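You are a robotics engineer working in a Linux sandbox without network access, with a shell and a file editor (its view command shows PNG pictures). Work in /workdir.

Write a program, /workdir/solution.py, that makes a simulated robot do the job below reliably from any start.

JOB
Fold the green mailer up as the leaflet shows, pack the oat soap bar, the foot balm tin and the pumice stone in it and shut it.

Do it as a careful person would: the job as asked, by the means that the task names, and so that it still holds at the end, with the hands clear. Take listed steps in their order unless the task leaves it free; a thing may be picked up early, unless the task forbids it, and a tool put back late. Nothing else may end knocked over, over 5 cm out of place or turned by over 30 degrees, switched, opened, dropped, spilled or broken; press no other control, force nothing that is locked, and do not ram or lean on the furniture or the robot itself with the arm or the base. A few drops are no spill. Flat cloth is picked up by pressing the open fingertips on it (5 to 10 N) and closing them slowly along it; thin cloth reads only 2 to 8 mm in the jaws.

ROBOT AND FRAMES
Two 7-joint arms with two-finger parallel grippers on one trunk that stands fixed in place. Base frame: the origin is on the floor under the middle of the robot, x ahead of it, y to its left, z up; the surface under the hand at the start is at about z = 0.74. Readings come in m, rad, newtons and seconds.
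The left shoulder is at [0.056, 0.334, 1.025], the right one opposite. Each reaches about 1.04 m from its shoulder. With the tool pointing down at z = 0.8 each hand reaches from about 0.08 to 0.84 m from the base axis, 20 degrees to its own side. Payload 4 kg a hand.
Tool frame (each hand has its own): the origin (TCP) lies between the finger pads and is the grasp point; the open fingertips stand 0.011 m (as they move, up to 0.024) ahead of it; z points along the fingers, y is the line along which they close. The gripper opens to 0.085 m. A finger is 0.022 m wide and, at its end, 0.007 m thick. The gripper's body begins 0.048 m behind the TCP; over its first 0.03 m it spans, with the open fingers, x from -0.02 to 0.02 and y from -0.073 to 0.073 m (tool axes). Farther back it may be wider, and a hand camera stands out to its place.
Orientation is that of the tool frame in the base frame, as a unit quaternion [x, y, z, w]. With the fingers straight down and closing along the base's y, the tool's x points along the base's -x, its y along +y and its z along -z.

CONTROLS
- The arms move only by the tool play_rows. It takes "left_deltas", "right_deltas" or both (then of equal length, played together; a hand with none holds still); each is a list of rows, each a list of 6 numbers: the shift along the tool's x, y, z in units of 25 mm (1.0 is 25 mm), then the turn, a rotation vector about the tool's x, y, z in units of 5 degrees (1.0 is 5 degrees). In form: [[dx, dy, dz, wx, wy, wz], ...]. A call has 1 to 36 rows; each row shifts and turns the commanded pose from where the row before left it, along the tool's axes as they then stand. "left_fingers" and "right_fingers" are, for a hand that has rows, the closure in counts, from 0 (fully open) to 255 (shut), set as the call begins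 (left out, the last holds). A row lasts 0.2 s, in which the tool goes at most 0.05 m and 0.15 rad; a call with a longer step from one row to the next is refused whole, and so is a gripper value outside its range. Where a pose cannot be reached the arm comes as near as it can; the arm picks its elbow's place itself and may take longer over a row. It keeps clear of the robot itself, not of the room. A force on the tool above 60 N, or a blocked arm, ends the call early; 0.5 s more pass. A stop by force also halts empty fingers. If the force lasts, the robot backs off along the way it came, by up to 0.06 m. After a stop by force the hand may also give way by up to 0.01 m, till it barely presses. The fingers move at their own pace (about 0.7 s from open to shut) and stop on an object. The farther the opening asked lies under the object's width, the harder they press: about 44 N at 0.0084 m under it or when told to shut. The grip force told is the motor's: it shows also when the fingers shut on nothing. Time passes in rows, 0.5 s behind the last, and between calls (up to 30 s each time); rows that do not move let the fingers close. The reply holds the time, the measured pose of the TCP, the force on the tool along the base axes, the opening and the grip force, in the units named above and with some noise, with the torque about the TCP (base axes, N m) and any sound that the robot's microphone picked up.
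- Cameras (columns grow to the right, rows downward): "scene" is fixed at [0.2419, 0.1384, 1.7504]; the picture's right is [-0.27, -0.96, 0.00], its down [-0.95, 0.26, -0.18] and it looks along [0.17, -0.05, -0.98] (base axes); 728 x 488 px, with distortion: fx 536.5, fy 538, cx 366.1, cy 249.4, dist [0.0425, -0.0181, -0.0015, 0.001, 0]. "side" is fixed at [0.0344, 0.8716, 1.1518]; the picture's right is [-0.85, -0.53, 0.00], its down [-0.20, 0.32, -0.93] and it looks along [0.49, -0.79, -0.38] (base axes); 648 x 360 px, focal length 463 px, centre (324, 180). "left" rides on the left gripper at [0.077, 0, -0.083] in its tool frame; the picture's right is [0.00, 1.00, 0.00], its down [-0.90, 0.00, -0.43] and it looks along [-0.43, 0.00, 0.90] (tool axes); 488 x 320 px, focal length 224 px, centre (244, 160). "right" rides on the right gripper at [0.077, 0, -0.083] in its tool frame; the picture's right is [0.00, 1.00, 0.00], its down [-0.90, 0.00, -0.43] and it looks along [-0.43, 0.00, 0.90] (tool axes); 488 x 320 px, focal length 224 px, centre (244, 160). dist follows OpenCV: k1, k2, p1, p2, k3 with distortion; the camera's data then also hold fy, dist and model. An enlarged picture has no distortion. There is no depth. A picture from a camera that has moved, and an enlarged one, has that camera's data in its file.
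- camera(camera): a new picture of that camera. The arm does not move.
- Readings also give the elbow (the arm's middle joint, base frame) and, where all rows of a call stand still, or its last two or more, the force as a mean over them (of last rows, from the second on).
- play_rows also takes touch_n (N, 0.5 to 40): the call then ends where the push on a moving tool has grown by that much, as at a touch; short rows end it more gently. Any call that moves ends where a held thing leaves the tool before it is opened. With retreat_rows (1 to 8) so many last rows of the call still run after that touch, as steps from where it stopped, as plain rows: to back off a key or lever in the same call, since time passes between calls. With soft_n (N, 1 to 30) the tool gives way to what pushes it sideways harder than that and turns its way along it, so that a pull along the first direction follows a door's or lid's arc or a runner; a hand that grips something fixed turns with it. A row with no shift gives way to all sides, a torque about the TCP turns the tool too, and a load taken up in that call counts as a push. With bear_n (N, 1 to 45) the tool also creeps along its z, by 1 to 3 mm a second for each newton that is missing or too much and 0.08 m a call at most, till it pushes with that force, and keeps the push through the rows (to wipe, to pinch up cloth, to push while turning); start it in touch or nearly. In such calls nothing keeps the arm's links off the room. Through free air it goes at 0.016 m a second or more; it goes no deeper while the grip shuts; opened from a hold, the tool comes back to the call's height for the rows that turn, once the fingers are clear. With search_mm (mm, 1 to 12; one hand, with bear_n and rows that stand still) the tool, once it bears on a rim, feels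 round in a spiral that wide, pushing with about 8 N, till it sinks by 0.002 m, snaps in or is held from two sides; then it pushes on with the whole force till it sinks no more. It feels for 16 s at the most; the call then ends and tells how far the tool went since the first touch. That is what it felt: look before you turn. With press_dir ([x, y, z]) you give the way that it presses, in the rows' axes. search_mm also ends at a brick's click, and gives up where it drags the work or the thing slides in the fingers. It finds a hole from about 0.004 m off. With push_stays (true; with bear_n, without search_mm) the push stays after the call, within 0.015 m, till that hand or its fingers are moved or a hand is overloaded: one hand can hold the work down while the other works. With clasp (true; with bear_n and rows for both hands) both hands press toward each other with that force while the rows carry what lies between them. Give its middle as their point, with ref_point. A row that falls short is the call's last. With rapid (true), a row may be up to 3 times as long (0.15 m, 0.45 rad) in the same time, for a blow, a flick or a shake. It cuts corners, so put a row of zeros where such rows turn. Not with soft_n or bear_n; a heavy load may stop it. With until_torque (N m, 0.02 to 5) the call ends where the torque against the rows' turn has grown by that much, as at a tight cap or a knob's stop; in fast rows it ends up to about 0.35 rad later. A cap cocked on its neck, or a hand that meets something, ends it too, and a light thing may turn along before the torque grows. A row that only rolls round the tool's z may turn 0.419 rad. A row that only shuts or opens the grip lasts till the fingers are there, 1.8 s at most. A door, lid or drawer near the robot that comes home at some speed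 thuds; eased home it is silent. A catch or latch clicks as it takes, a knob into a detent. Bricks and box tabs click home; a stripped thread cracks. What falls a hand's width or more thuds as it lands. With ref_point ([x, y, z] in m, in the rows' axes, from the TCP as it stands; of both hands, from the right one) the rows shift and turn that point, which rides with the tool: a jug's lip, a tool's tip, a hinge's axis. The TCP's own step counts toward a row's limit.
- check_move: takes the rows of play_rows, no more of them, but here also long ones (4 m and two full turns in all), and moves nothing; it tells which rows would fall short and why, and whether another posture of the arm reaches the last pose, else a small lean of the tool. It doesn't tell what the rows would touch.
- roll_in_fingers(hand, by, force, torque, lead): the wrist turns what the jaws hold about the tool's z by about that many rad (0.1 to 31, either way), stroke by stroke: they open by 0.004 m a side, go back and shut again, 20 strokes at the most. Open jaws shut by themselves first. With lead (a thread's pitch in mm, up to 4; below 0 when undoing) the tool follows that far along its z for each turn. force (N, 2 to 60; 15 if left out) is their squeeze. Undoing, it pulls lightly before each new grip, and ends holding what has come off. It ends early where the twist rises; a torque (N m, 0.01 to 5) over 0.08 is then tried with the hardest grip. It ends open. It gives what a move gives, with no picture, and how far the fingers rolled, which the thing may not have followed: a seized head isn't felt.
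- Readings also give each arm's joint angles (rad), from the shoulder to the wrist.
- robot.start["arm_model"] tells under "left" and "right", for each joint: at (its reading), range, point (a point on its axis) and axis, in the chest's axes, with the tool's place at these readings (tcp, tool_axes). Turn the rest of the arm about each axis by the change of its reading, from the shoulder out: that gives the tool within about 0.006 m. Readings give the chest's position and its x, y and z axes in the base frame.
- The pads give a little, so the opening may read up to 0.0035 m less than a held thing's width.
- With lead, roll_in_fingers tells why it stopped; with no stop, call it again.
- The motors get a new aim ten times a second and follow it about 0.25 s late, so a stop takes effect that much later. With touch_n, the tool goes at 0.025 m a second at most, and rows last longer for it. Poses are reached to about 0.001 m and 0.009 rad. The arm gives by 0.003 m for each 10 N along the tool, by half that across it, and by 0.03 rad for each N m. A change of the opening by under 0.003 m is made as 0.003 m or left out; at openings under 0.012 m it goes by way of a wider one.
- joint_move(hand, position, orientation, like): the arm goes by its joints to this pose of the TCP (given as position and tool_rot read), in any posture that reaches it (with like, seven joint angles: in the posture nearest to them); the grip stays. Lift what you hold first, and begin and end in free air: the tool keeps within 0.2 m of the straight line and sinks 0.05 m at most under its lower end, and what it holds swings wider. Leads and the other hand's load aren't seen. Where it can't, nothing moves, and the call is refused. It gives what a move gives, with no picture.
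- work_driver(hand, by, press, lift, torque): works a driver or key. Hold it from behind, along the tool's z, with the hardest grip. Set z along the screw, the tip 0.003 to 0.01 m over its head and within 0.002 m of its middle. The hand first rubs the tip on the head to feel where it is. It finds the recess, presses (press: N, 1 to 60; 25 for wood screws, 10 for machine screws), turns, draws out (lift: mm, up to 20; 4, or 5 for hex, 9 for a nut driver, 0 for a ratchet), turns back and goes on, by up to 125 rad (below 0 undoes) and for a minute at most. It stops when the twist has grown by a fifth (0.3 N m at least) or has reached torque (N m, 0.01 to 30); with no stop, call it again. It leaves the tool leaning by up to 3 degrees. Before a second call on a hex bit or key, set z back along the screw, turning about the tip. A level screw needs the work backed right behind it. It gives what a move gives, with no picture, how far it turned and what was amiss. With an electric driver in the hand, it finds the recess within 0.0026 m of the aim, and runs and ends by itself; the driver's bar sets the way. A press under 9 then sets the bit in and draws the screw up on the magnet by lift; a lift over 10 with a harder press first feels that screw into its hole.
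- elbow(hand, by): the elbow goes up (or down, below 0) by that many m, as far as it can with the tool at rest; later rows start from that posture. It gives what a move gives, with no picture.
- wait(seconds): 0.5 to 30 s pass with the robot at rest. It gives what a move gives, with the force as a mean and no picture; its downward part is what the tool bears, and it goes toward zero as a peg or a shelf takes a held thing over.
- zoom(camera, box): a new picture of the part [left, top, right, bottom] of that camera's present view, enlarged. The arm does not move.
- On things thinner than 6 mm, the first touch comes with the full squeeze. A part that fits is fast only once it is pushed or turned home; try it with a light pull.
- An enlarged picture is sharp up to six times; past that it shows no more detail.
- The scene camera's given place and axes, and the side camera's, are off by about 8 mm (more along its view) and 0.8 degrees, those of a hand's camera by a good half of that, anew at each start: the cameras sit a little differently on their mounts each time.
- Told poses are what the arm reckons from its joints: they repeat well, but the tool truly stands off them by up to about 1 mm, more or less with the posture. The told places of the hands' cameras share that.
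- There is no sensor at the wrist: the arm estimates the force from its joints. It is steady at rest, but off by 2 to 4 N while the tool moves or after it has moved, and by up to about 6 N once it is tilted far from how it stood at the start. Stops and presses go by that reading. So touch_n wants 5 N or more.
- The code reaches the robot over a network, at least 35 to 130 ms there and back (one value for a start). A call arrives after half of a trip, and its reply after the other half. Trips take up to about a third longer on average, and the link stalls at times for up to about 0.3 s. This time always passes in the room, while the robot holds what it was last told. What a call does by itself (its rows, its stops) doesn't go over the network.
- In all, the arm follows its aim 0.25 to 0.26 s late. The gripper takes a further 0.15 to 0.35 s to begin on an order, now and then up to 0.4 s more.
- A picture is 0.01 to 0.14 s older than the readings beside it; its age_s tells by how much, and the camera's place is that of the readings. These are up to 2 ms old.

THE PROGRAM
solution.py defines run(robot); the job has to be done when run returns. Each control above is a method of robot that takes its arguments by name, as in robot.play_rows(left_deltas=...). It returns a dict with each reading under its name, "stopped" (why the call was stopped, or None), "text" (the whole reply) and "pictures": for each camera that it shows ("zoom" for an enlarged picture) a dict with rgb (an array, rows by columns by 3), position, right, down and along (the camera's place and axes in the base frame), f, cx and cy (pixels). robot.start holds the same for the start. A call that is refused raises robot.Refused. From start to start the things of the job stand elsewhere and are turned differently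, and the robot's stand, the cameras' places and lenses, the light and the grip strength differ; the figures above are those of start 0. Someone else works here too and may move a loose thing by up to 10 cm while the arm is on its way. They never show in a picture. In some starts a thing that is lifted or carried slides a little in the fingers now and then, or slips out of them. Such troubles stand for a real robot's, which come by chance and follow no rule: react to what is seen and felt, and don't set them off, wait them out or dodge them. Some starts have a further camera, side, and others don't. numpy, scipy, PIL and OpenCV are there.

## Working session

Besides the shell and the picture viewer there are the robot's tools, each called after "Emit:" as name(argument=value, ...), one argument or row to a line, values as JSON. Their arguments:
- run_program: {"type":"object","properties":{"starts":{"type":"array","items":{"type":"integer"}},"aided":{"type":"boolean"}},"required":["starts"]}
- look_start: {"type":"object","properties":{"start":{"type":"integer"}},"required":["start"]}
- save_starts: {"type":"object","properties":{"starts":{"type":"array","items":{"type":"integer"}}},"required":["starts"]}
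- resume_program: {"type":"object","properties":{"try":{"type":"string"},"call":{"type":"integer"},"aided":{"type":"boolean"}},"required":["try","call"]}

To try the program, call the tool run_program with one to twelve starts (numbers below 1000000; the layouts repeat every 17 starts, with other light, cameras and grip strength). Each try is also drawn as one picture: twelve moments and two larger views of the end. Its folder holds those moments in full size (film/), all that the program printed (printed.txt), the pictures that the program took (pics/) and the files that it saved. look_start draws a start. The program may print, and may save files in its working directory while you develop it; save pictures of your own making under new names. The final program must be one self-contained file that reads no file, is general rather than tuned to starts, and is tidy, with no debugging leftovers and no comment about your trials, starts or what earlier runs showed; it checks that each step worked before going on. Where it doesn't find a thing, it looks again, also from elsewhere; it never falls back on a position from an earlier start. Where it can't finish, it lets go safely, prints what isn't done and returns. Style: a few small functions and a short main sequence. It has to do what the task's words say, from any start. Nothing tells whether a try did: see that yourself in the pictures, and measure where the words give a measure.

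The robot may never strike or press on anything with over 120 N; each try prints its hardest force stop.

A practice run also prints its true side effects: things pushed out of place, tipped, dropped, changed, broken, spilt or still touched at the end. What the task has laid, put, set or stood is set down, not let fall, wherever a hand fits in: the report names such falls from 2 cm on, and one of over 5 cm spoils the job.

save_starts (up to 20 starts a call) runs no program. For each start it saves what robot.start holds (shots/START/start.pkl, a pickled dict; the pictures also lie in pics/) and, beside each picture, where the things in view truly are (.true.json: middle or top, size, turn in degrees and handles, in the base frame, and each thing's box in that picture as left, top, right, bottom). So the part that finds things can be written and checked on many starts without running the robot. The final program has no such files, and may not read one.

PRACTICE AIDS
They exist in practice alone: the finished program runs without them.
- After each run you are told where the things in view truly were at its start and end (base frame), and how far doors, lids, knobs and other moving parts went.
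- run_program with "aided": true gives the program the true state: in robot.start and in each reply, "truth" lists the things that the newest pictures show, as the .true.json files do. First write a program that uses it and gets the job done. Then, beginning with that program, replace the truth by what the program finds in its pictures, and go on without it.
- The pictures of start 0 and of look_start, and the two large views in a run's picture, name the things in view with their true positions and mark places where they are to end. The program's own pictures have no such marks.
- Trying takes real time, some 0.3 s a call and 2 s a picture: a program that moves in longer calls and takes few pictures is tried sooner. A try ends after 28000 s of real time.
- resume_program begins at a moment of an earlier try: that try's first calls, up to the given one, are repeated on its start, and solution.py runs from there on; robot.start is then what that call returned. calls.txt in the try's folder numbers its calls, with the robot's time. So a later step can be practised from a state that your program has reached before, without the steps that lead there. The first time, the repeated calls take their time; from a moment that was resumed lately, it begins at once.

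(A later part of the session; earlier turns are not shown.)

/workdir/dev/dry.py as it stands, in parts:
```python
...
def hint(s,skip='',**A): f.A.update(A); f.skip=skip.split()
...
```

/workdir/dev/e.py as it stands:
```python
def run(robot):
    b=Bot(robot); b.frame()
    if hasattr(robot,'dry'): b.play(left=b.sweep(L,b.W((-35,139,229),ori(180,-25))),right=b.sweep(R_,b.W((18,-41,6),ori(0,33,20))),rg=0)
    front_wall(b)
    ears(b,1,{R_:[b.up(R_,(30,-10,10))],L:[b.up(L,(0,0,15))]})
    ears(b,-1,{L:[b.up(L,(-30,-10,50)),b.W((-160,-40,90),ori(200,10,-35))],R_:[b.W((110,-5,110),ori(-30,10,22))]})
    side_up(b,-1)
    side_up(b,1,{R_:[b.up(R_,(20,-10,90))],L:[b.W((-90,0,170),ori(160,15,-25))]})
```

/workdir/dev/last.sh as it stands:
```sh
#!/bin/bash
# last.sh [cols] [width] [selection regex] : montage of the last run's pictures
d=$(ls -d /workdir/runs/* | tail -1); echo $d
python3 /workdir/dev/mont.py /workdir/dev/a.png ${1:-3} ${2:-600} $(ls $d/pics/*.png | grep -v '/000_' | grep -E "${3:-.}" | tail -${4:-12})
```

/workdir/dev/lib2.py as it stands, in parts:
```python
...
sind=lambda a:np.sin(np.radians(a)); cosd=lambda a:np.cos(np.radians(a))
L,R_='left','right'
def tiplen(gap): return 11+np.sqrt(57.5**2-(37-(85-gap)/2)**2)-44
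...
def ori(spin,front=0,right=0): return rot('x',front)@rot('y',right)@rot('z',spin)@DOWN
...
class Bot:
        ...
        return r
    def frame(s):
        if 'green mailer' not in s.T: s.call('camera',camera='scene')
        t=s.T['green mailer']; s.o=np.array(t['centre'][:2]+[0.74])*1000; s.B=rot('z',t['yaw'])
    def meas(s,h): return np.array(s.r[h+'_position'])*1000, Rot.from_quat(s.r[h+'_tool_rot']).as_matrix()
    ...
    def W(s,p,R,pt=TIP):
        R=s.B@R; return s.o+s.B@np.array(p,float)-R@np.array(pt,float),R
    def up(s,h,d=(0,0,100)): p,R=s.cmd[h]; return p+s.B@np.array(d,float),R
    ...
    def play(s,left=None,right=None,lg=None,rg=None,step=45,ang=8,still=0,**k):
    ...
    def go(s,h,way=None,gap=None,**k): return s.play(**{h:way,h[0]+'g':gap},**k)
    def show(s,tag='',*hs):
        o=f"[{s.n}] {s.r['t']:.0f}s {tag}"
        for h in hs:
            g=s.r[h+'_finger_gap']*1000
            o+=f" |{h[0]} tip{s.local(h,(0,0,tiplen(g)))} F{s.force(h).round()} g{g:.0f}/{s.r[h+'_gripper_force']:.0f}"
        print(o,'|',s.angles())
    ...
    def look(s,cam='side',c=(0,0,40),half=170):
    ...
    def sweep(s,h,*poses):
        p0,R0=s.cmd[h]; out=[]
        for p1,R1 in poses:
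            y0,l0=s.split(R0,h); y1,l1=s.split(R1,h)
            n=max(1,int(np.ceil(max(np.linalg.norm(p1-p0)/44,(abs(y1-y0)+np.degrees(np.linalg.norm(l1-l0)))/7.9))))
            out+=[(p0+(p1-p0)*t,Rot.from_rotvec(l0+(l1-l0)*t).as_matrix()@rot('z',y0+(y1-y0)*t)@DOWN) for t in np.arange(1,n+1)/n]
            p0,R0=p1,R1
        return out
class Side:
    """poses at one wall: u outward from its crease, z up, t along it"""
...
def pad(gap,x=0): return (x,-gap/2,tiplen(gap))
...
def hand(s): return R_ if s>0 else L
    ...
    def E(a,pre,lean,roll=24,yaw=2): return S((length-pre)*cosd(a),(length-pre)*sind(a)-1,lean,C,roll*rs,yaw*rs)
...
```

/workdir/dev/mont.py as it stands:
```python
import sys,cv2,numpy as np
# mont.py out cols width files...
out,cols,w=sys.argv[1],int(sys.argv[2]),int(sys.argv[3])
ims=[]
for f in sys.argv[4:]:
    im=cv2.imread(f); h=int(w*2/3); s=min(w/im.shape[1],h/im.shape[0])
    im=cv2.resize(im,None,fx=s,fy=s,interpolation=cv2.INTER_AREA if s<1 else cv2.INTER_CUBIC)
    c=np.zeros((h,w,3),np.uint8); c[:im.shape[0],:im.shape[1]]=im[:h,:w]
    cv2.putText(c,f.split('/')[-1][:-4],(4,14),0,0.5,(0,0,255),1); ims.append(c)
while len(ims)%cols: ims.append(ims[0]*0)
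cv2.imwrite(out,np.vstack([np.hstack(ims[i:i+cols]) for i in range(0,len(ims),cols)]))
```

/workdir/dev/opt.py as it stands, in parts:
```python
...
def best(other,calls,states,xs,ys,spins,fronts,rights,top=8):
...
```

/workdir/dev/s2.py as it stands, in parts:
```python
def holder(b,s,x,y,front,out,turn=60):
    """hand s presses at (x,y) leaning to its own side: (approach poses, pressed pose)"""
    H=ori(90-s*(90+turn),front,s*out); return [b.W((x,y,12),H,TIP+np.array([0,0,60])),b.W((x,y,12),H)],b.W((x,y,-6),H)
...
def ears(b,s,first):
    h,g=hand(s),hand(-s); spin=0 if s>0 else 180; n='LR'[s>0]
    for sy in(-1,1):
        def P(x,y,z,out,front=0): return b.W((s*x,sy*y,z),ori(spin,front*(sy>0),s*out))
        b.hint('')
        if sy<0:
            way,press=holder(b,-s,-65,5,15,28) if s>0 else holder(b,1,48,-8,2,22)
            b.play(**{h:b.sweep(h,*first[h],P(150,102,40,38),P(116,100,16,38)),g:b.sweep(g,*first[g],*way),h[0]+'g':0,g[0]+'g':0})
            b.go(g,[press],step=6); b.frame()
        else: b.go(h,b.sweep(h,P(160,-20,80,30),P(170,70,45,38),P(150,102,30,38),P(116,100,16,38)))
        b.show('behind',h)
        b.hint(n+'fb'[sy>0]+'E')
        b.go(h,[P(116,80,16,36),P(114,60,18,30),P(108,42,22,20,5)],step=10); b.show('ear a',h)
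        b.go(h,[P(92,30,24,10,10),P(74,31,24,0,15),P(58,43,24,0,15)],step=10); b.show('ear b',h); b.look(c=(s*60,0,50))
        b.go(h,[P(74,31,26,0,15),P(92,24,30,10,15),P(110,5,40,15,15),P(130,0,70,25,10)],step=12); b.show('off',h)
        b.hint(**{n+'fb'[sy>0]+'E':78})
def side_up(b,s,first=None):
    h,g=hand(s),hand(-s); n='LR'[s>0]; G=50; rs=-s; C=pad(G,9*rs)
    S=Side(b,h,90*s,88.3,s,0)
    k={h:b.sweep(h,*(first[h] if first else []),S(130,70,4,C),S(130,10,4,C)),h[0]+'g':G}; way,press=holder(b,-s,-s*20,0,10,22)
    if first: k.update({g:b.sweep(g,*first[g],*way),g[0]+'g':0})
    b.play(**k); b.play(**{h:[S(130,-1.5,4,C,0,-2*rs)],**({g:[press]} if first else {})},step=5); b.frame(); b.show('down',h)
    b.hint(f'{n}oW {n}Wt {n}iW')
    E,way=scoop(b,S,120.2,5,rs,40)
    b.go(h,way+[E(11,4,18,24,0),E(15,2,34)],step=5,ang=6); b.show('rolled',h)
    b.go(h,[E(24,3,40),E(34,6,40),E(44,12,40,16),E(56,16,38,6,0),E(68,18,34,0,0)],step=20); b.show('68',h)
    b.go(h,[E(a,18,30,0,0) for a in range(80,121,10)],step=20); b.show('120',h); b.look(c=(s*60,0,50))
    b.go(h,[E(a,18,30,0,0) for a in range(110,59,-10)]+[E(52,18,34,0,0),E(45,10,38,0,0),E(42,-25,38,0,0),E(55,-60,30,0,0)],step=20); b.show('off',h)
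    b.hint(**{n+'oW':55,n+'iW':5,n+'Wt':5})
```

Emit:
resume_program(
  try="runs/018_start0",
  call=24,
  aided=true,
)

```text
start 0: the program ran to its end; ended at 146 s after 45 calls; force stops 0; side effects: gift mailer is still touched; picture: runs/019_start0/film.png
truly, at the start (base frame, m): green mailer middle [0.405, 0.232, 0.741], turned -72.0 degrees; oat soap bar middle [0.469, -0.124, 0.755], turned 89.0 degrees; green mailer inside top [0.409, 0.233, 0.743], turned -72.0 degrees; foot balm tin middle [0.391, -0.122, 0.754], turned 89.0 degrees; pumice stone middle [0.313, -0.12, 0.755], turned 89.0 degrees; green mailer left lid wing middle [0.533, 0.376, 0.741], turned to 0.0 degrees (shut 90.0, open 0.0); green mailer left back ear middle [0.45, 0.361, 0.741], turned to 0.0 degrees (shut 90.0, open 0.0); green mailer lid middle [0.562, 0.282, 0.741], turned to -0.0 degrees (shut 90.0, open 0.0); gift tray middle [0.391, -0.122, 0.746], turned 89.0 degrees; green mailer back wall middle [0.485, 0.258, 0.741], turned to -0.0 degrees (shut 90.0, open 0.0); green mailer tuck flap middle [0.636, 0.306, 0.741], turned to -0.0 degrees (shut 90.0, open 0.0); green mailer left outer wall middle [0.37, 0.344, 0.741], turned to -0.0 degrees (shut 90.0, open 0.0); green mailer left wall top middle [0.36, 0.375, 0.741], turned to 0.0 degrees (shut 90.0, open 0.0); green mailer right inner wall middle [0.461, 0.059, 0.741], turned to 0.0 degrees (shut 90.0, open 0.0); green mailer left inner wall middle [0.35, 0.405, 0.741], turned to 0.0 degrees (shut 90.0, open 0.0); green mailer right lid wing middle [0.592, 0.189, 0.741], turned to 0.0 degrees (shut 90.0, open 0.0)
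truly, at the end (base frame, m): green mailer middle [0.407, 0.225, 0.741], turned -92.0 degrees; oat soap bar middle [0.469, -0.124, 0.755], turned 89.0 degrees; green mailer inside top [0.411, 0.225, 0.743], turned -92.0 degrees; foot balm tin middle [0.391, -0.122, 0.754], turned 89.0 degrees; pumice stone middle [0.313, -0.12, 0.755], turned 89.0 degrees; green mailer left front ear middle [0.361, 0.316, 0.777], turned to 81.3 degrees (shut 90.0, open 0.0); green mailer front wall middle [0.337, 0.228, 0.765], turned to 56.4 degrees (shut 90.0, open 0.0); green mailer left outer wall middle [0.412, 0.336, 0.76], turned to 38.9 degrees (shut 90.0, open 0.0); green mailer left back ear middle [0.467, 0.315, 0.777], turned to 71.9 degrees (shut 90.0, open 0.0); green mailer back wall middle [0.48, 0.222, 0.763], turned to 47.9 degrees (shut 90.0, open 0.0); green mailer right inner wall middle [0.401, 0.086, 0.819], turned to 1.4 degrees (shut 90.0, open 0.0); green mailer left wall top middle [0.413, 0.361, 0.781], turned to 9.0 degrees (shut 90.0, open 0.0); green mailer left inner wall middle [0.413, 0.372, 0.81], turned to 24.9 degrees (shut 90.0, open 0.0); green mailer right front ear middle [0.354, 0.14, 0.778], turned to 83.0 degrees (shut 90.0, open 0.0); green mailer right wall top middle [0.402, 0.101, 0.791], turned to 7.0 degrees (shut 90.0, open 0.0); green mailer right outer wall middle [0.403, 0.12, 0.765], turned to 53.6 degrees (shut 90.0, open 0.0)
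truly, parts that move: green mailer left lid wing turns from 90 (shut) to 0 (open) degrees: 0 at the start, 0 to 50.4 on the way, 50.4 at the end; green mailer left back ear turns from 90 (shut) to 0 (open) degrees: 0 at the start, 0 to 142.2 on the way, 71.9 at the end; green mailer lid turns from 90 (shut) to 0 (open) degrees: -0 at the start, -0 to 18 on the way, 5.5 at the end; green mailer back wall turns from 90 (shut) to 0 (open) degrees: -0 at the start, -0 to 119.4 on the way, 47.9 at the end; green mailer tuck flap turns from 90 (shut) to 0 (open) degrees: -0 at the start, -0 to 9.4 on the way, 1.5 at the end; green mailer left outer wall turns from 90 (shut) to 0 (open) degrees: -0 at the start, -0 to 84.2 on the way, 38.9 at the end; green mailer left wall top turns from 90 (shut) to 0 (open) degrees: 0 at the start, 0 to 22.3 on the way, 9 at the end; green mailer right inner wall turns from 90 (shut) to 0 (open) degrees: 0 at the start, 0 to 12.1 on the way, 1.4 at the end
.  1.] -87 RbE=142 RfE=83 bW=40 fW=61
[20] 85s off |r tip[132.3   0.9  61.7] F[-0. -0.  1.] g0/34 | ![-3.  4.  1.] -87 RbE=72 RfE=83 fW=61
[22] 90s behind |l tip[-114.5  -98.2   16.9] F[-1.  1. -2.] g0/26 | ![0. 0. 1.] -87 RbE=72 RfE=81 bW=43 fW=61
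[23] 92s ear a |l tip[-110.2  -42.9   22.6] F[ 0. -1. -2.] g0/26 | ![0. 1. 1.] -87 LfE=62 RbE=72 RfE=78 bW=43 fW=65
[24] 94s ear b |l tip[-59.9 -43.3  24.6] F[-1.  2. -0.] g0/26 | ![0. 1. 1.] -87 LfE=158 RbE=72 RfE=78 bW=43 fW=59
[26] 97s off |l tip[-131.7    0.    70.5] F[-1.  3. -2.] g0/26 | ![-1.  1.  1.] -87 LfE=81 RbE=72 RfE=78 bW=43 fW=59
[27] 99s behind |l tip[-118.1   99.9   15.6] F[ 1.  0. -1.] g0/26 | ![-1.  1.  1.] -87 LbE=2 RbE=72 RfE=78 bW=46 fW=59
[28] 101s ear a |l tip[-110.8   42.2   22.3] F[-5.  3. -0.] g0/26 | ![-1.  1.  1.] -87 LbE=61 LfE=81 Llidwing=1 RbE=72 RfE=78 fW=59
[29] 104s ear b |l tip[-59.   42.6  24.6] F[-3.  3. -1.] g0/26 | ![2. 6. 1.] -90 LbE=142 LfE=81 Llidwing=50 RbE=72 RfE=78 bW=53 fW=59
[31] 108s off |l tip[-130.6   -0.4   70.3] F[-1.  1. -1.] g0/26 | ![1. 6. 1.] -90 LbE=72 LfE=81 RbE=72 RfE=78 bW=51 fW=59
[33] 113s down |l tip[-194.6  -26.2    1.6] F[-2.  1. -1.] g50/0 | ![0. 0. 1.] -90 LfE=81 RbE=72 RfE=78 bW=51 fW=59
[34] 119s rolled |l tip[-186.4   -6.5   42.9] F[-12.   1.   1.] g51/5 | ![2. 3. 1.] -92 LWt=11 LfE=81 LiW=12 RbE=72 RfE=78 bW=51 fW=59
[35] 121s 68 |l tip[-106.4   -9.5  109. ] F[-3.  3. -1.] g50/0 | ![2. 3. 1.] -92 LWt=22 LbE=72 LfE=81 LiW=46 LoW=35 RbE=72 RfE=78 bW=51 fW=59
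[36] 123s 120 |l tip[-16.2  -9.5 100.8] F[-1.  1.  0.] g50/0 | ![2. 3. 1.] -92 LWt=22 LfE=86 LiW=52 LoW=84 RbE=72 RfE=78 bW=51 fW=59
[38] 126s off |l tip[-170.2   -9.   159.5] F[-1.  2. -2.] g50/0 | ![1. 3. 1.] -92 LWt=9 LfE=81 LiW=25 RbE=72 RfE=78 Rlidwing=46 bW=51 fW=59
[40] 134s down |r tip[191.9  -1.2   0.9] F[ 3. -4. 18.] g51/5 | ![0. 0. 1.] -92 LWt=9 LbE=72 LfE=81 LoW=39 RbE=72 RfE=77 bW=51 fW=59
[41] 138s rolled |r tip[184.1  -4.7  32.5] F[4. 3. 2.] g50/2 | ![0. 0. 1.] -92 LWt=9 LbE=72 LfE=81 LiW=25 LoW=39 RWt=6 RfE=77 RiW=5 RoW=5 bW=51 fW=59
[42] 141s 68 |r tip[107.8  -6.6  99.3] F[0. 2. 1.] g50/1 | ![0. 0. 1.] -92 LWt=9 LbE=72 LfE=81 LoW=39 RWt=6 RbE=72 RfE=77 RiW=5 RoW=61 bW=51 fW=59
[43] 143s 120 |r tip[17.6 -7.9 91.8] F[2. 0. 2.] g50/1 | ![0. 0. 1.] -92 LWt=9 LbE=72 LfE=81 LoW=39 RWt=21 RbE=130 RfE=142 RiW=12 RoW=110 bW=50 fW=58
[45] 146s off |r tip[171.   -7.2 151.1] F[-1.  2.  2.] g50/0 | ![0. 0. 1.] -92 LWt=9 LbE=72 LfE=81 LiW=25 LoW=39 RWt=7 RfE=83 RiW=1 RoW=54 bW=48 fW=56
```

```bash
cd /workdir; head -c 3500 runs/019_start0/printed.txt; dev/last.sh 3 600
```

```text
[3] 47s down |l tip[-4.1 26.6  7.3] F[-3.  1. 32.] g0/26 |r tip[ 37.1 -95.2   1. ] F[ 6. -1. 14.] g51/4 | ![0. 0. 1.] -91 bW=56 lid=6
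    left [-0.8  0.9 -0.7  2.2 -0.3  0.2  1.2] elbow [ 29.  57. 127.]
    right [ 0.8  1.  -0.7  1.4  0.8  1.  -0.2] elbow [ 31.  -7. 125.]
[4] 54s rolled |r tip[ 35.5 -89.8  22.3] F[ -1. -14.   6.] g52/6 | ![-0.  1.  1.] -91 bW=55 fW=7 lid=6
[5] 58s 68 |r tip[ 39.6 -56.9  48. ] F[ 1. -4. -1.] g51/3 | ![-0.  2.  1.] -90 bW=55 fW=52 lid=6
[6] 59s 130 |r tip[37.8 -8.6 45.3] F[-0. -2.  5.] g50/1 | ![-0.  2.  1.] -90 bW=55 fW=134 lid=6
[9] 63s off |r tip[ 39.6 -94.   67.4] F[-0.  1.  0.] g50/0 | ![-0.  2.  1.] -90 bW=55 fW=68 lid=6
[11] 67s behind |r tip[ 117.7 -102.4    7.3] F[-1.  2.  3.] g0/34 | ![0. 0. 1.] -90 bW=54 fW=68
[12] 70s ear a |r tip[110.2 -40.4  13.9] F[2. 0. 2.] g0/34 | ![0. 0. 1.] -90 RfE=59 bW=54 fW=76
[13] 72s ear b |r tip[ 60.6 -41.5  15.4] F[1. 1. 0.] g0/34 | ![0. 0. 1.] -90 RfE=162 bW=54 fW=62
[15] 75s off |r tip[132.8   1.7  61.3] F[-1.  1.  1.] g0/34 | ![0. 0. 1.] -90 RfE=83 bW=54 fW=61
[16] 77s behind |r tip[118.1 101.6   6.4] F[0. 0. 3.] g0/34 | ![0. 0. 1.] -90 bW=54 fW=61
[17] 80s ear a |r tip[110.3  43.2  13.5] F[0. 1. 1.] g0/34 | ![0. 0. 1.] -90 RbE=58 RfE=83 bW=69
[18] 82s ear b |r tip[60.3 43.2 13.9] F[ 1. -1.  0.] g0/34 | ![-3.  4.  1.] -87 RbE=142 RfE=83 bW=40 fW=61
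[20] 85s off |r tip[132.3   0.9  61.7] F[-0. -0.  1.] g0/34 | ![-3.  4.  1.] -87 RbE=72 RfE=83 fW=61
[22] 90s behind |l tip[-114.5  -98.2   16.9] F[-1.  1. -2.] g0/26 | ![0. 0. 1.] -87 RbE=72 RfE=81 bW=43 fW=61
[23] 92s ear a |l tip[-110.2  -42.9   22.6] F[ 0. -1. -2.] g0/26 | ![0. 1. 1.] -87 LfE=62 RbE=72 RfE=78 bW=43 fW=65
[24] 94s ear b |l tip[-59.9 -43.3  24.6] F[-1.  2. -0.] g0/26 | ![0. 1. 1.] -87 LfE=158 RbE=72 RfE=78 bW=43 fW=59
[26] 97s off |l tip[-131.7    0.    70.5] F[-1.  3. -2.] g0/26 | ![-1.  1.  1.] -87 LfE=81 RbE=72 RfE=78 bW=43 fW=59
[27] 99s behind |l tip[-118.1   99.9   15.6] F[ 1.  0. -1.] g0/26 | ![-1.  1.  1.] -87 LbE=2 RbE=72 RfE=78 bW=46 fW=59
[28] 101s ear a |l tip[-110.8   42.2   22.3] F[-5.  3. -0.] g0/26 | ![-1.  1.  1.] -87 LbE=61 LfE=81 Llidwing=1 RbE=72 RfE=78 fW=59
[29] 104s ear b |l tip[-59.   42.6  24.6] F[-3.  3. -1.] g0/26 | ![2. 6. 1.] -90 LbE=142 LfE=81 Llidwing=50 RbE=72 RfE=78 bW=53 fW=59
[31] 108s off |l tip[-130.6   -0.4   70.3] F[-1.  1. -1.] g0/26 | ![1. 6. 1.] -90 LbE=72 LfE=81 RbE=72 RfE=78 bW=51 fW=59
[33] 113s down |l tip[-194.6  -26.2    1.6] F[-2.  1. -1.] g50/0 | ![0. 0. 1.] -90 LfE=81 RbE=72 RfE=78 bW=51 fW=59
[34] 119s rolled |l tip[-186.4   -6.5   42.9] F[-12.   1.   1.] g51/5 | ![2. 3. 1.] -92 LWt=11 LfE=81 LiW=12 RbE=72 RfE=78 bW=51 fW=59
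[35] 121s 68 |l tip[-106.4   -9.5  109. ] F[-3.  3. -1.] g50/0 | ![2. 3. 1.] -92 LWt=22 LbE=72 LfE=81 LiW=46 LoW=35 RbE=72 RfE=78 bW=51 fW=59
[36] 123s 120 |l tip[-16.2  -9.5 100.8] F[-1.  1.  0.] g50/0 | ![2. 3. 1.] -92 LWt=22 LfE=86 LiW=52 LoW=84 RbE=72 RfE=78 bW=51 fW=59
[38] 126s off |l tip[-170.2   -9.   159.5] F[-1.  2. -2.] g50/0 | ![1. 3. 1.] -92 LWt=9 LfE=81 LiW=25 RbE=72 RfE=78 Rlidwing=46 bW=51 fW=59
[40] 134s down |r tip[191.9  -1.2   0.9] F[ 3. -4. 18.] g51/5 | ![0. 0. 1.] -92 LWt=9 LbE=72 LfE=81 LoW=39 RbE=72 RfE=77 bW=51 fW=59
[41] 138s rolled |r tip[184.1  -4.7  32.5] F[4. 3. 2.] g50/2 | ![0. 0. 1.] -92 LWt=9 LbE=72 LfE=81 LiW=25 LoW=39 RWt=6 RfE=77 RiW=5 RoW=5 bW=51 fW=59
[42] 141s 68 |r tip[107.8  -6.6  99.3] F[0. 2. 1.] g50/1 | ![0. 0. 1.] -92 LWt=9 LbE=72 LfE=81 LoW=39 RWt=6 RbE=72 RfE=77 RiW=5 RoW=61 bW=5/workdir/runs/019_start0
```

View /workdir/dev/a.png

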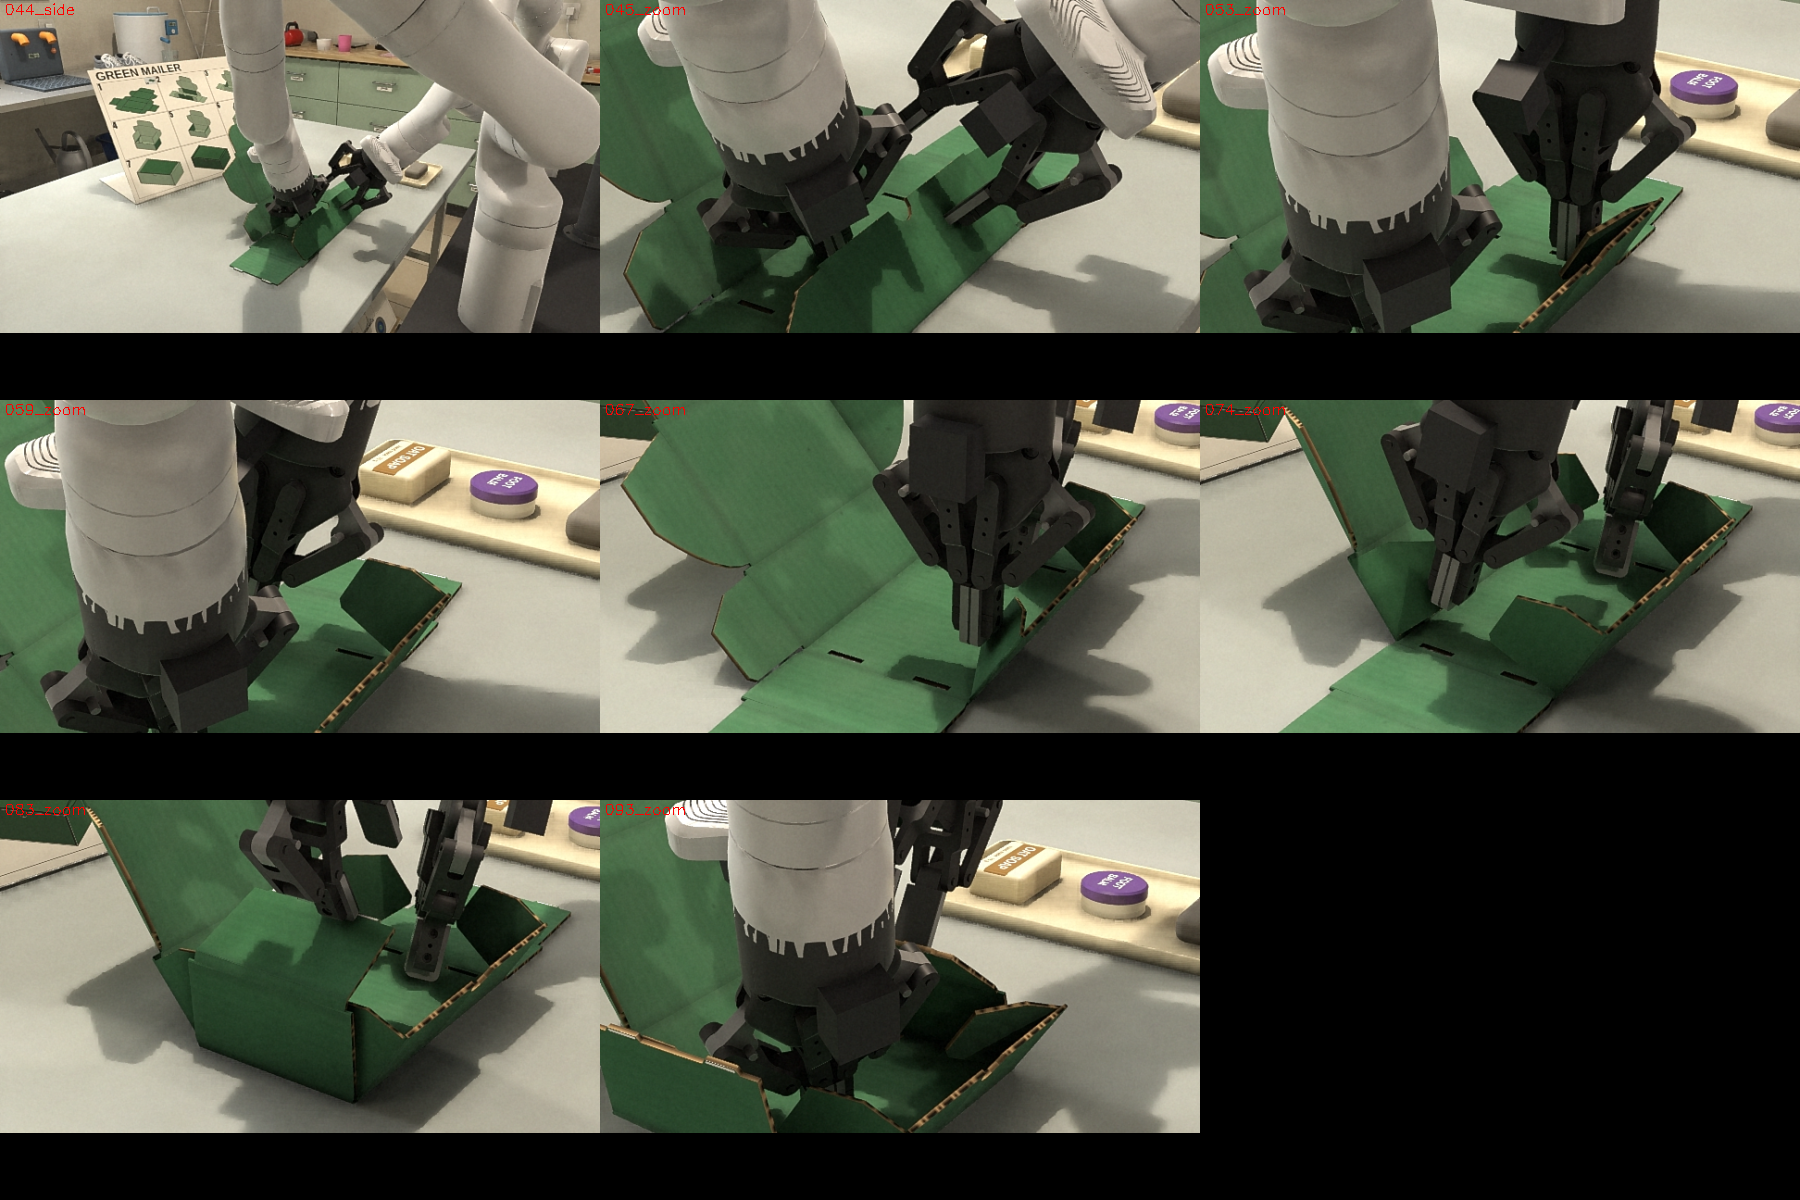

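```bash
cd /workdir; sed -n 25,36p runs/019_start0/calls.txt | tr '\n' ';'; python3 - <<'E'
s=open('dev/lib2.py').read()
s=s.replace("    def frame(s):","""    def sync(s,h,d=(0,0,20)):
        s.go(h,[s.up(h,d)],step=10); s.cmd[h]=s.meas(h)
    def frame(s):""")
open('dev/lib2.py','w').write(s)
s=open('dev/s2.py').read()
a=s.index("        b.hint(n+'fb'[sy>0]+'E')"); e=s.index("        b.hint(**{n+'fb'")
s=s[:a]+'''        b.hint(n+'fb'[sy>0]+'E',bW=70 if sy>0 else 56)
        b.go(h,[P(116,80,16,36),P(114,60,18,32,8),P(108,42,22,20+8*(sy>0),22)],step=10); b.show('ear a',h)
        b.go(h,[P(92,30,24,10,24),P(74,31,23,0,22),P(57,43+4*(sy>0),22-3*(sy>0),0,20)],step=10); b.show('ear b',h); b.hint(n+'fb'[sy>0]+'E',bW=56)
        b.go(h,[P(74,31,26,0,20),P(92,24,30,10,20),P(110,5,40,15,15),P(130,0,70,25,10)],step=12); b.show('off',h)
'''+s[e:]
s=s.replace("b.go(h,[E(a,18,30,0,0) for a in range(80,121,10)],step=20); b.show('120',h); b.look(c=(s*60,0,50))","b.go(h,[E(a,i,30,0,0) for a,i in((80,32),(92,48),(104,62),(116,66))],step=20); b.show('116',h); b.look(c=(s*60,0,50))")
s=s.replace("b.go(h,[E(a,18,30,0,0) for a in range(110,59,-10)]+[E(52,18,34,0,0),E(45,10,38,0,0),E(42,-25,38,0,0),E(55,-60,30,0,0)],step=20)","b.go(h,[E(a,i,30,0,0) for a,i in((104,62),(92,48),(80,32),(68,18))]+[E(52,18,34,0,0),E(45,10,38,0,0),E(42,-25,38,0,0),E(55,-60,30,0,0)],step=20)")
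open('dev/s2.py','w').write(s)
open('dev/s3.py','w').write('''def vpress(b,first):
    def V(y,z,front,gap,x=-88,out=14): return b.W((x,y,z),ori(180,front,-out),(0,0,tiplen(gap)))
    b.hint('LfE LbE')
    way,press=holder(b,1,22,-5,15,20)
    b.play(left=b.sweep(L,*first[L],V(12,110,-7,85,-92),V(12,80,-7,85,-92)),right=b.sweep(R_,*first[R_],*way),lg=85,rg=0)
    b.go(R_,[press],step=6); b.frame(); b.show('hover',L,R_)
    b.go(L,[V(12,63.5,-7,85,-92)],step=6); b.show('back on',L); b.look(c=(-60,0,50),half=130)
    b.go(L,[V(-5,62,-7,85,-91),V(-5,57,0,85,-91)],step=6,ang=4); b.show('front on',L); b.look(c=(-60,0,50),half=130)
    b.hint('LfE LbE',fW=80,bW=70)
    b.go(L,[V(0,54,4,62,-90)],62,still=1); b.show('62',L)
    b.go(L,[V(6,50,9,44,-89)],44,still=1); b.show('44',L)
    b.hint('LfE LbE',fW=90,bW=88,LfE=88,LbE=88,RfE=88,RbE=88)
    b.go(L,[V(6,45,13,26,-88)],26,still=1); b.show('26',L); b.look(c=(-60,0,50),half=130)
    b.go(L,[V(7,41,15,14,-87)],14,still=1); b.show('14',L,R_); b.look(c=(-60,0,50),half=130)
def roll(b,s,first):
    h=hand(s); n='LR'[s>0]; S=Side(b,h,90*s,88.3,s,-5*s); G=48; ro=-15*s
    def Q(u,z,lean,g): return S(u,z,lean,(0,g/2,tiplen(g)),ro)
    b.go(h,b.sweep(h,*first,Q(135,110,40,0),Q(112,52,45,0)),0); b.show('outside',h)
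    b.hint(f'{n}oW {n}Wt {n}iW '+b.keep)
    b.go(h,[Q(106*cosd(a),106*sind(a),45-(a-35)/3,0) for a in(35,47,59,71)],step=15); b.show('71',h)
    b.go(h,[Q(13,104,30,G)],G,still=1); b.show('up',h); b.look(c=(60*s,0,50),half=130)
    b.go(h,[Q(-13,103,27,G),Q(-33,88,20,G),Q(-42,65,10,G)],step=10); b.show('90',h,hand(-s)); b.look(c=(60*s,0,50),half=130)
    b.go(h,[Q(-44,49,4,G),Q(-43,36,0,G)],step=8); b.show('130',h); b.look(c=(60*s,0,50),half=130)
    for g,z in((36,30),(24,26),(15,25),(10,25)):
        b.go(h,[Q(2.5-g-(g==10),z,0,g)],g,still=1); b.show(f'g{g}',h)
    b.look(c=(60*s,0,50),half=130)
    b.go(h,[Q(-7.5,25,0,8)],8,still=2); b.show('pinch',h,hand(-s))
    b.go(h,[Q(-7.5,20,0,8)],step=2.5); b.show('down',h,hand(-s)); b.look(c=(60*s,0,50),half=130)
''')
open('dev/e.py','w').write('''def run(robot):
    b=Bot(robot); b.frame()
    if hasattr(robot,'dry'):
        b.play(left=b.sweep(L,holder(b,-1,0,25,10,35)[1]),right=b.sweep(R_,b.W((40,-94,67),ori(0,45),pad(50))),lg=0,rg=50); b.hint(fW=66,bW=56,lid=6)
    b.sync(L)
    ears(b,1,{R_:[b.up(R_,(30,-10,10))],L:[b.up(L,(0,0,5))]})
    ears(b,-1,{L:[b.up(L,(-30,-10,50)),b.W((-160,-40,90),ori(200,10,-35))],R_:[b.W((110,-5,110),ori(-30,10,22))]})
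    side_up(b,-1)
    side_up(b,1,{R_:[b.up(R_,(20,-10,90))],L:[b.W((-90,0,170),ori(160,15,-25))]})
    vpress(b,{L:[b.up(L,(-25,-15,110))],R_:[b.W((110,-20,170),ori(20,15,25))]})
    b.keep='LfE LbE'
    roll(b,1,[b.up(R_,(20,-25,120)),b.W((170,-30,160),ori(40,15,30))])
''')
E
cat dev/lib2.py dev/s1.py dev/s2.py dev/s3.py dev/e.py > solution.py; python3 dev/dry.py 3 | grep -v "^\[.*\(ear\|off\|behind\)"
```

```text
25 40.4 s play_rows;26 45.8 s play_rows;27 47.3 s play_rows;28 54.2 s play_rows;29 57.5 s play_rows;30 59.4 s play_rows;31 59.5 s camera;32 59.7 s zoom;33 62.9 s play_rows;34 65.9 s play_rows;35 67.2 s play_rows;36 69.6 s play_rows;  call 4/3 rows: L.fing-/LoW 1@2, L.pad-/LoW 3@2
  call 9/9 rows: R.cam/Rlidwing -1@2
  call 10/9 rows: R.knuck-/RfE -0@2
  call 13/3 rows: R.knuck+/RbE -1@2, R.link+/RfE 2@2
  call 15/9 rows: ** L.cam/R.base 16@8
  call 18/9 rows: L.cam/Llidwing -1@2
  call 19/9 rows: L.knuck+/LfE -0@2, ** L.cam/R.base 6@8
  call 20/12 rows: ** L.cam/R.base 8@0
  call 22/3 rows: L.pad-/LiW -1@2, L.fing-/LiW 4@2
[22] 54s down
[23] 58s rolled
[24] 61s 68
[25] 63s 116
  call 28/4 rows: R.pad+/RiW -1@2, R.fing+/RiW 4@2, L.knuck-/LbE 4@3
[28] 73s down
[29] 77s rolled
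[30] 80s 68
  call 31/6 rows: ** L.knuck+/R.pad+ 19@5
[31] 82s 116
[34] 92s hover
[35] 93s back on
[36] 94s front on
[37] 95s 62
[38] 96s 44
  call 39/2 rows: L.knuck-/Llidwing -0@0
[39] 97s 26
  call 40/2 rows: L.knuck-/Llidwing 2@0
[40] 98s 14
  call 41/27 rows: R.cam/lid 2@0, R.cam/tuck 3@0
[41] 104s outside
[42] 107s 71
[43] 108s up
[44] 110s 90
[45] 111s 130
  call 46/2 rows: R.pad-/RfE 3@0, R.pad-/RbE 3@0
[46] 112s g36
  call 47/2 rows: R.pad-/RfE 3@0, R.pad-/RbE 3@0
[47] 113s g24
  call 48/2 rows: R.pad-/RfE 3@0, R.pad-/RbE 3@0
[48] 114s g15
  call 49/2 rows: R.pad-/RfE 2@0, R.pad-/RbE 2@0
[49] 115s g10
  call 50/3 rows: R.pad+/RfE 4@0, R.pad-/RfE 1@0, R.link-/RfE 3@0, R.pad-/RbE 1@0
[50] 117s pinch
  call 51/2 rows: R.pad+/RfE 4@0, R.pad-/RfE 1@0, R.link-/RfE 3@0, R.pad-/RbE 1@0
[51] 118s down
```

```bash
cd /workdir; cat > /tmp/o.py <<'E'
import sys; sys.path.insert(0,'/workdir/dev')
from opt import *
A=dict(bW=50,lid=6,fW=60,RfE=78,RbE=78,LfE=78,LbE=78,RoW=55,LoW=55)
best('L',range(35,41),[A,dict(A,fW=91,bW=91,RfE=88,RbE=88),dict(A,fW=75,bW=75)],[10,25,40,55],[-10,0,10],[-90,-60,-30,0,30,60,90],[8,15,22],[5,12,20],8)
E
time python3 /tmp/o.py
```

```text
(12.9, 21, 13, 25, 0, 90, 15, 5)
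(12.6, 21, 13, 10, 0, 90, 15, 12)
(11.1, 22, 11, 10, 10, 90, 22, 12)
(10.8, 22, 11, 25, 10, 90, 22, 5)
(10.6, 20, 11, 25, 0, 90, 22, 5)
(9.9, 20, 10, 25, -10, 90, 15, 5)
(9.9, 20, 10, 10, 0, 90, 22, 12)
(9.9, 20, 10, 10, -10, 90, 15, 12)
real	0m7.039s
user	0m7.101s
sys	0m0.097s
```

```bash
cd /workdir; sed -i 's/way,press=holder(b,1,22,-5,15,20)/way,press=holder(b,1,20,0,16,8,-85)/' dev/s3.py; sed -i 's/22-3\*(sy>0),0,20)\]/22-3*(sy>0),0,12)]/; s/P(74,31,26,0,20)/P(74,31,26,0,18)/' dev/s2.py
sed -i 's/R_:\[b.W((110,-20,170),ori(20,15,25))\]/R_:[b.W((90,-20,170),ori(85,15,15))]/; s/b.W((170,-30,160),ori(40,15,30))/b.W((170,-30,160),ori(90,15,30))/' dev/e.py
cat dev/lib2.py dev/s1.py dev/s2.py dev/s3.py dev/e.py > solution.py; python3 dev/dry.py 10 | grep call | head -20
```

```text
  call 10/9 rows: R.knuck-/RfE -0@2, R.fing+/bW 3@8, R.knuck+/lid -1@8
  call 13/3 rows: R.knuck+/RbE -1@2, R.link+/RfE 2@2
  call 15/9 rows: ** L.cam/R.base 16@8
  call 18/9 rows: L.cam/Llidwing -1@2
  call 19/9 rows: L.knuck+/LfE -0@2, ** L.cam/R.base 12@7, L.fing-/bW 3@8, L.knuck-/lid -1@8, ** L.cam/R.cam 9@8
  call 20/12 rows: ** L.cam/R.base 15@0
  call 22/3 rows: L.pad-/LiW -1@2, L.fing-/LiW 4@2
  call 28/4 rows: R.pad+/RiW -1@2, R.fing+/RiW 4@2, L.knuck-/LbE 4@3
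  call 31/6 rows: ** L.knuck+/R.pad+ 19@5
  call 33/14 rows: ** L.link+/R.knuck+ 16@6, ** L.pad+/R.knuck+ 15@7
  call 34/3 rows: R.knuck-/RfE 2@2
  call 39/2 rows: L.knuck-/Llidwing -0@0
  call 40/2 rows: L.knuck-/Llidwing 2@0
  call 41/12 rows: ** L.cam/R.knuck+ 6@1
  call 46/2 rows: R.pad-/RfE 3@0, R.pad-/RbE 3@0
  call 47/2 rows: R.pad-/RfE 3@0, R.pad-/RbE 3@0
  call 48/2 rows: R.pad-/RfE 3@0, R.pad-/RbE 3@0
  call 49/2 rows: R.pad-/RfE 2@0, R.pad-/RbE 2@0
  call 50/3 rows: R.pad+/RfE 4@0, R.pad-/RfE 1@0, R.link-/RfE 3@0, R.pad-/RbE 1@0
  call 51/2 rows: R.pad+/RfE 4@0, R.pad-/RfE 1@0, R.link-/RfE 3@0, R.pad-/RbE 1@0
```

Emit:
resume_program(
  try="runs/019_start0",
  call=33,
  aided=true,
)

```text
start 0: the program ran to its end; ended at 188 s after 65 calls; force stops 1, the hardest at 73 N; side effects: gift mailer left back ear is still touched; gift mailer left front ear is still touched; picture: runs/020_start0/film.png
truly, at the start (base frame, m): green mailer middle [0.405, 0.232, 0.741], turned -72.0 degrees; oat soap bar middle [0.469, -0.124, 0.755], turned 89.0 degrees; green mailer inside top [0.409, 0.233, 0.743], turned -72.0 degrees; foot balm tin middle [0.391, -0.122, 0.754], turned 89.0 degrees; pumice stone middle [0.313, -0.12, 0.755], turned 89.0 degrees; green mailer left lid wing middle [0.533, 0.376, 0.741], turned to 0.0 degrees (shut 90.0, open 0.0); green mailer left back ear middle [0.45, 0.361, 0.741], turned to 0.0 degrees (shut 90.0, open 0.0); green mailer lid middle [0.562, 0.282, 0.741], turned to -0.0 degrees (shut 90.0, open 0.0); gift tray middle [0.391, -0.122, 0.746], turned 89.0 degrees; green mailer back wall middle [0.485, 0.258, 0.741], turned to -0.0 degrees (shut 90.0, open 0.0); green mailer tuck flap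 middle [0.636, 0.306, 0.741], turned to -0.0 degrees (shut 90.0, open 0.0); green mailer left outer wall middle [0.37, 0.344, 0.741], turned to -0.0 degrees (shut 90.0, open 0.0); green mailer left wall top middle [0.36, 0.375, 0.741], turned to 0.0 degrees (shut 90.0, open 0.0); green mailer right inner wall middle [0.461, 0.059, 0.741], turned to 0.0 degrees (shut 90.0, open 0.0); green mailer left inner wall middle [0.35, 0.405, 0.741], turned to 0.0 degrees (shut 90.0, open 0.0); green mailer right lid wing middle [0.592, 0.189, 0.741], turned to 0.0 degrees (shut 90.0, open 0.0)
truly, at the end (base frame, m): green mailer middle [0.401, 0.221, 0.741], turned -92.0 degrees; oat soap bar middle [0.469, -0.124, 0.755], turned 89.0 degrees; green mailer inside top [0.405, 0.221, 0.743], turned -92.0 degrees; foot balm tin middle [0.391, -0.122, 0.754], turned 89.0 degrees; pumice stone middle [0.313, -0.12, 0.755], turned 89.0 degrees; green mailer left back ear middle [0.436, 0.305, 0.77], turned to 89.1 degrees (shut 90.0, open 0.0); green mailer left front ear middle [0.374, 0.308, 0.769], turned to 87.4 degrees (shut 90.0, open 0.0); green mailer left outer wall middle [0.406, 0.338, 0.742], turned to 0.8 degrees (shut 90.0, open 0.0); green mailer left lid wing middle [0.459, 0.317, 0.852], turned to 0.0 degrees (shut 90.0, open 0.0); green mailer left wall top middle [0.407, 0.37, 0.743], turned to 11.9 degrees (shut 90.0, open 0.0); green mailer left inner wall middle [0.408, 0.401, 0.752], turned to 4.7 degrees (shut 90.0, open 0.0); green mailer front wall middle [0.347, 0.223, 0.77], turned to 90.8 degrees (shut 90.0, open 0.0); green mailer back wall middle [0.456, 0.218, 0.771], turned to 87.4 degrees (shut 90.0, open 0.0); green mailer lid middle [0.455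, 0.218, 0.852], turned to 4.8 degrees (shut 90.0, open 0.0); green mailer right lid wing middle [0.451, 0.12, 0.852], turned to 0.0 degrees (shut 90.0, open 0.0); green mailer tuck flap middle [0.452, 0.219, 0.929], turned to 1.3 degrees (shut 90.0, open 0.0)
truly, parts that move: green mailer left lid wing turns from 90 (shut) to 0 (open) degrees: 0 at the start, 0 to 0 on the way, 0 at the end; green mailer left back ear turns from 90 (shut) to 0 (open) degrees: 0 at the start, 0 to 159.1 on the way, 89.1 at the end; green mailer lid turns from 90 (shut) to 0 (open) degrees: -0 at the start, -0 to 5.8 on the way, 4.8 at the end; green mailer back wall turns from 90 (shut) to 0 (open) degrees: -0 at the start, -0 to 87.4 on the way, 87.4 at the end; green mailer tuck flap turns from 90 (shut) to 0 (open) degrees: -0 at the start, -0 to 1.5 on the way, 1.3 at the end; green mailer left outer wall turns from 90 (shut) to 0 (open) degrees: -0 at the start, -0 to 0.8 on the way, 0.8 at the end; green mailer left wall top turns from 90 (shut) to 0 (open) degrees: 0 at the start, 0 to 11.9 on the way, 11.9 at the end; green mailer right inner wall turns from 90 (shut) to 0 (open) degrees: 0 at the start, 0 to 0 on the way, -0 at the end
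 90 |r tip[152.3 -37.  194.3] F[1. 1. 1.] g48/0 |l tip[-86.8   6.9  43.2] F[-2.  1.  6.] g14/0 | ![0. 0. 1.] -92 LWt=12 LbE=89 LfE=87 LiW=5 bW=87 fW=91 lid=5 tuck=1
   >54 right hand out of reach, approached as far as the arm can: row 1 (row 1: joint 6, 7 at its end (1 is at the shoulder); short by 0.008 m and 0.052 rad)
   >54 stops so far: 1, the hardest at 73 N
[54] 163s 130 |r tip[152.3 -37.  194.2] F[1. 1. 0.] g48/0 | ![0. 0. 1.] -92 LWt=12 LbE=89 LfE=87 LiW=5 bW=87 fW=91 lid=5 tuck=1
   >56 right hand out of reach, approached as far as the arm can: row 1 (row 1: joint 6, 7 at its end (1 is at the shoulder); short by 0.019 m and 0.122 rad)
   >56 stops so far: 1, the hardest at 73 N
[56] 165s g36 |r tip[151.9 -37.1 192.6] F[1. 1. 1.] g36/0 | ![0. 0. 1.] -92 LWt=12 LbE=89 LfE=87 LiW=5 bW=87 fW=91 lid=5 tuck=1
   >57 right hand out of reach, approached as far as the arm can: row 1 (row 1: joint 6, 7 at its end (1 is at the shoulder); short by 0.019 m and 0.122 rad)
   >57 stops so far: 1, the hardest at 73 N
[57] 166s g24 |r tip[151.8 -37.1 191.7] F[0. 0. 1.] g24/0 | ![0. 0. 1.] -92 LWt=12 LbE=89 LfE=87 LiW=5 bW=87 fW=91 lid=5 tuck=1
   >58 right hand out of reach, approached as far as the arm can: row 1 (row 1: joint 6, 7 at its end (1 is at the shoulder); short by 0.018 m and 0.122 rad)
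   >58 stops so far: 1, the hardest at 73 N
[58] 167s g15 |r tip[151.7 -37.3 191.2] F[0. 1. 0.] g15/0 | ![0. 0. 1.] -92 LWt=12 LbE=89 LfE=87 LiW=5 bW=87 fW=91 lid=5 tuck=1
   >59 right hand out of reach, approached as far as the arm can: row 1 (row 1: joint 6, 7 at its end (1 is at the shoulder); short by 0.018 m and 0.122 rad)
   >59 stops so far: 1, the hardest at 73 N
[59] 169s g10 |r tip[151.7 -37.3 191.2] F[0. 1. 0.] g10/0 | ![0. 0. 1.] -92 LWt=12 LbE=89 LfE=87 LiW=5 bW=87 fW=91 lid=5 tuck=1
   >61 right hand out of reach, approached as far as the arm can: row 1 (row 1: joint 6, 7 at its end (1 is at the shoulder); short by 0.018 m and 0.122 rad)
   >61 stops so far: 1, the hardest at 73 N
[61] 170s pinch |r tip[151.9 -37.4 191.5] F[0. 1. 0.] g8/0 |l tip[-86.8   6.9  43.2] F[-1.  1.  6.] g14/0 | ![0. 0. 1.] -92 LWt=12 LbE=89 LfE=87 LiW=5 bW=87 fW=91 lid=5 tuck=1
   >62 stops so far: 1, the hardest at 73 N
   >63 stops so far: 1, the hardest at 73 N
   >64 stops so far: 1, the hardest at 73 N
[64] 188s down |r tip[164.6 -48.3 161.6] F[1. 0. 2.] g8/0 |l tip[-86.8   6.9  43.2] F[-1.  1.  6.] g14/0 | ![0. 0. 1.] -92 LWt=12 LbE=89 LfE=87 LiW=5 bW=87 fW=91 lid=5 tuck=1
```

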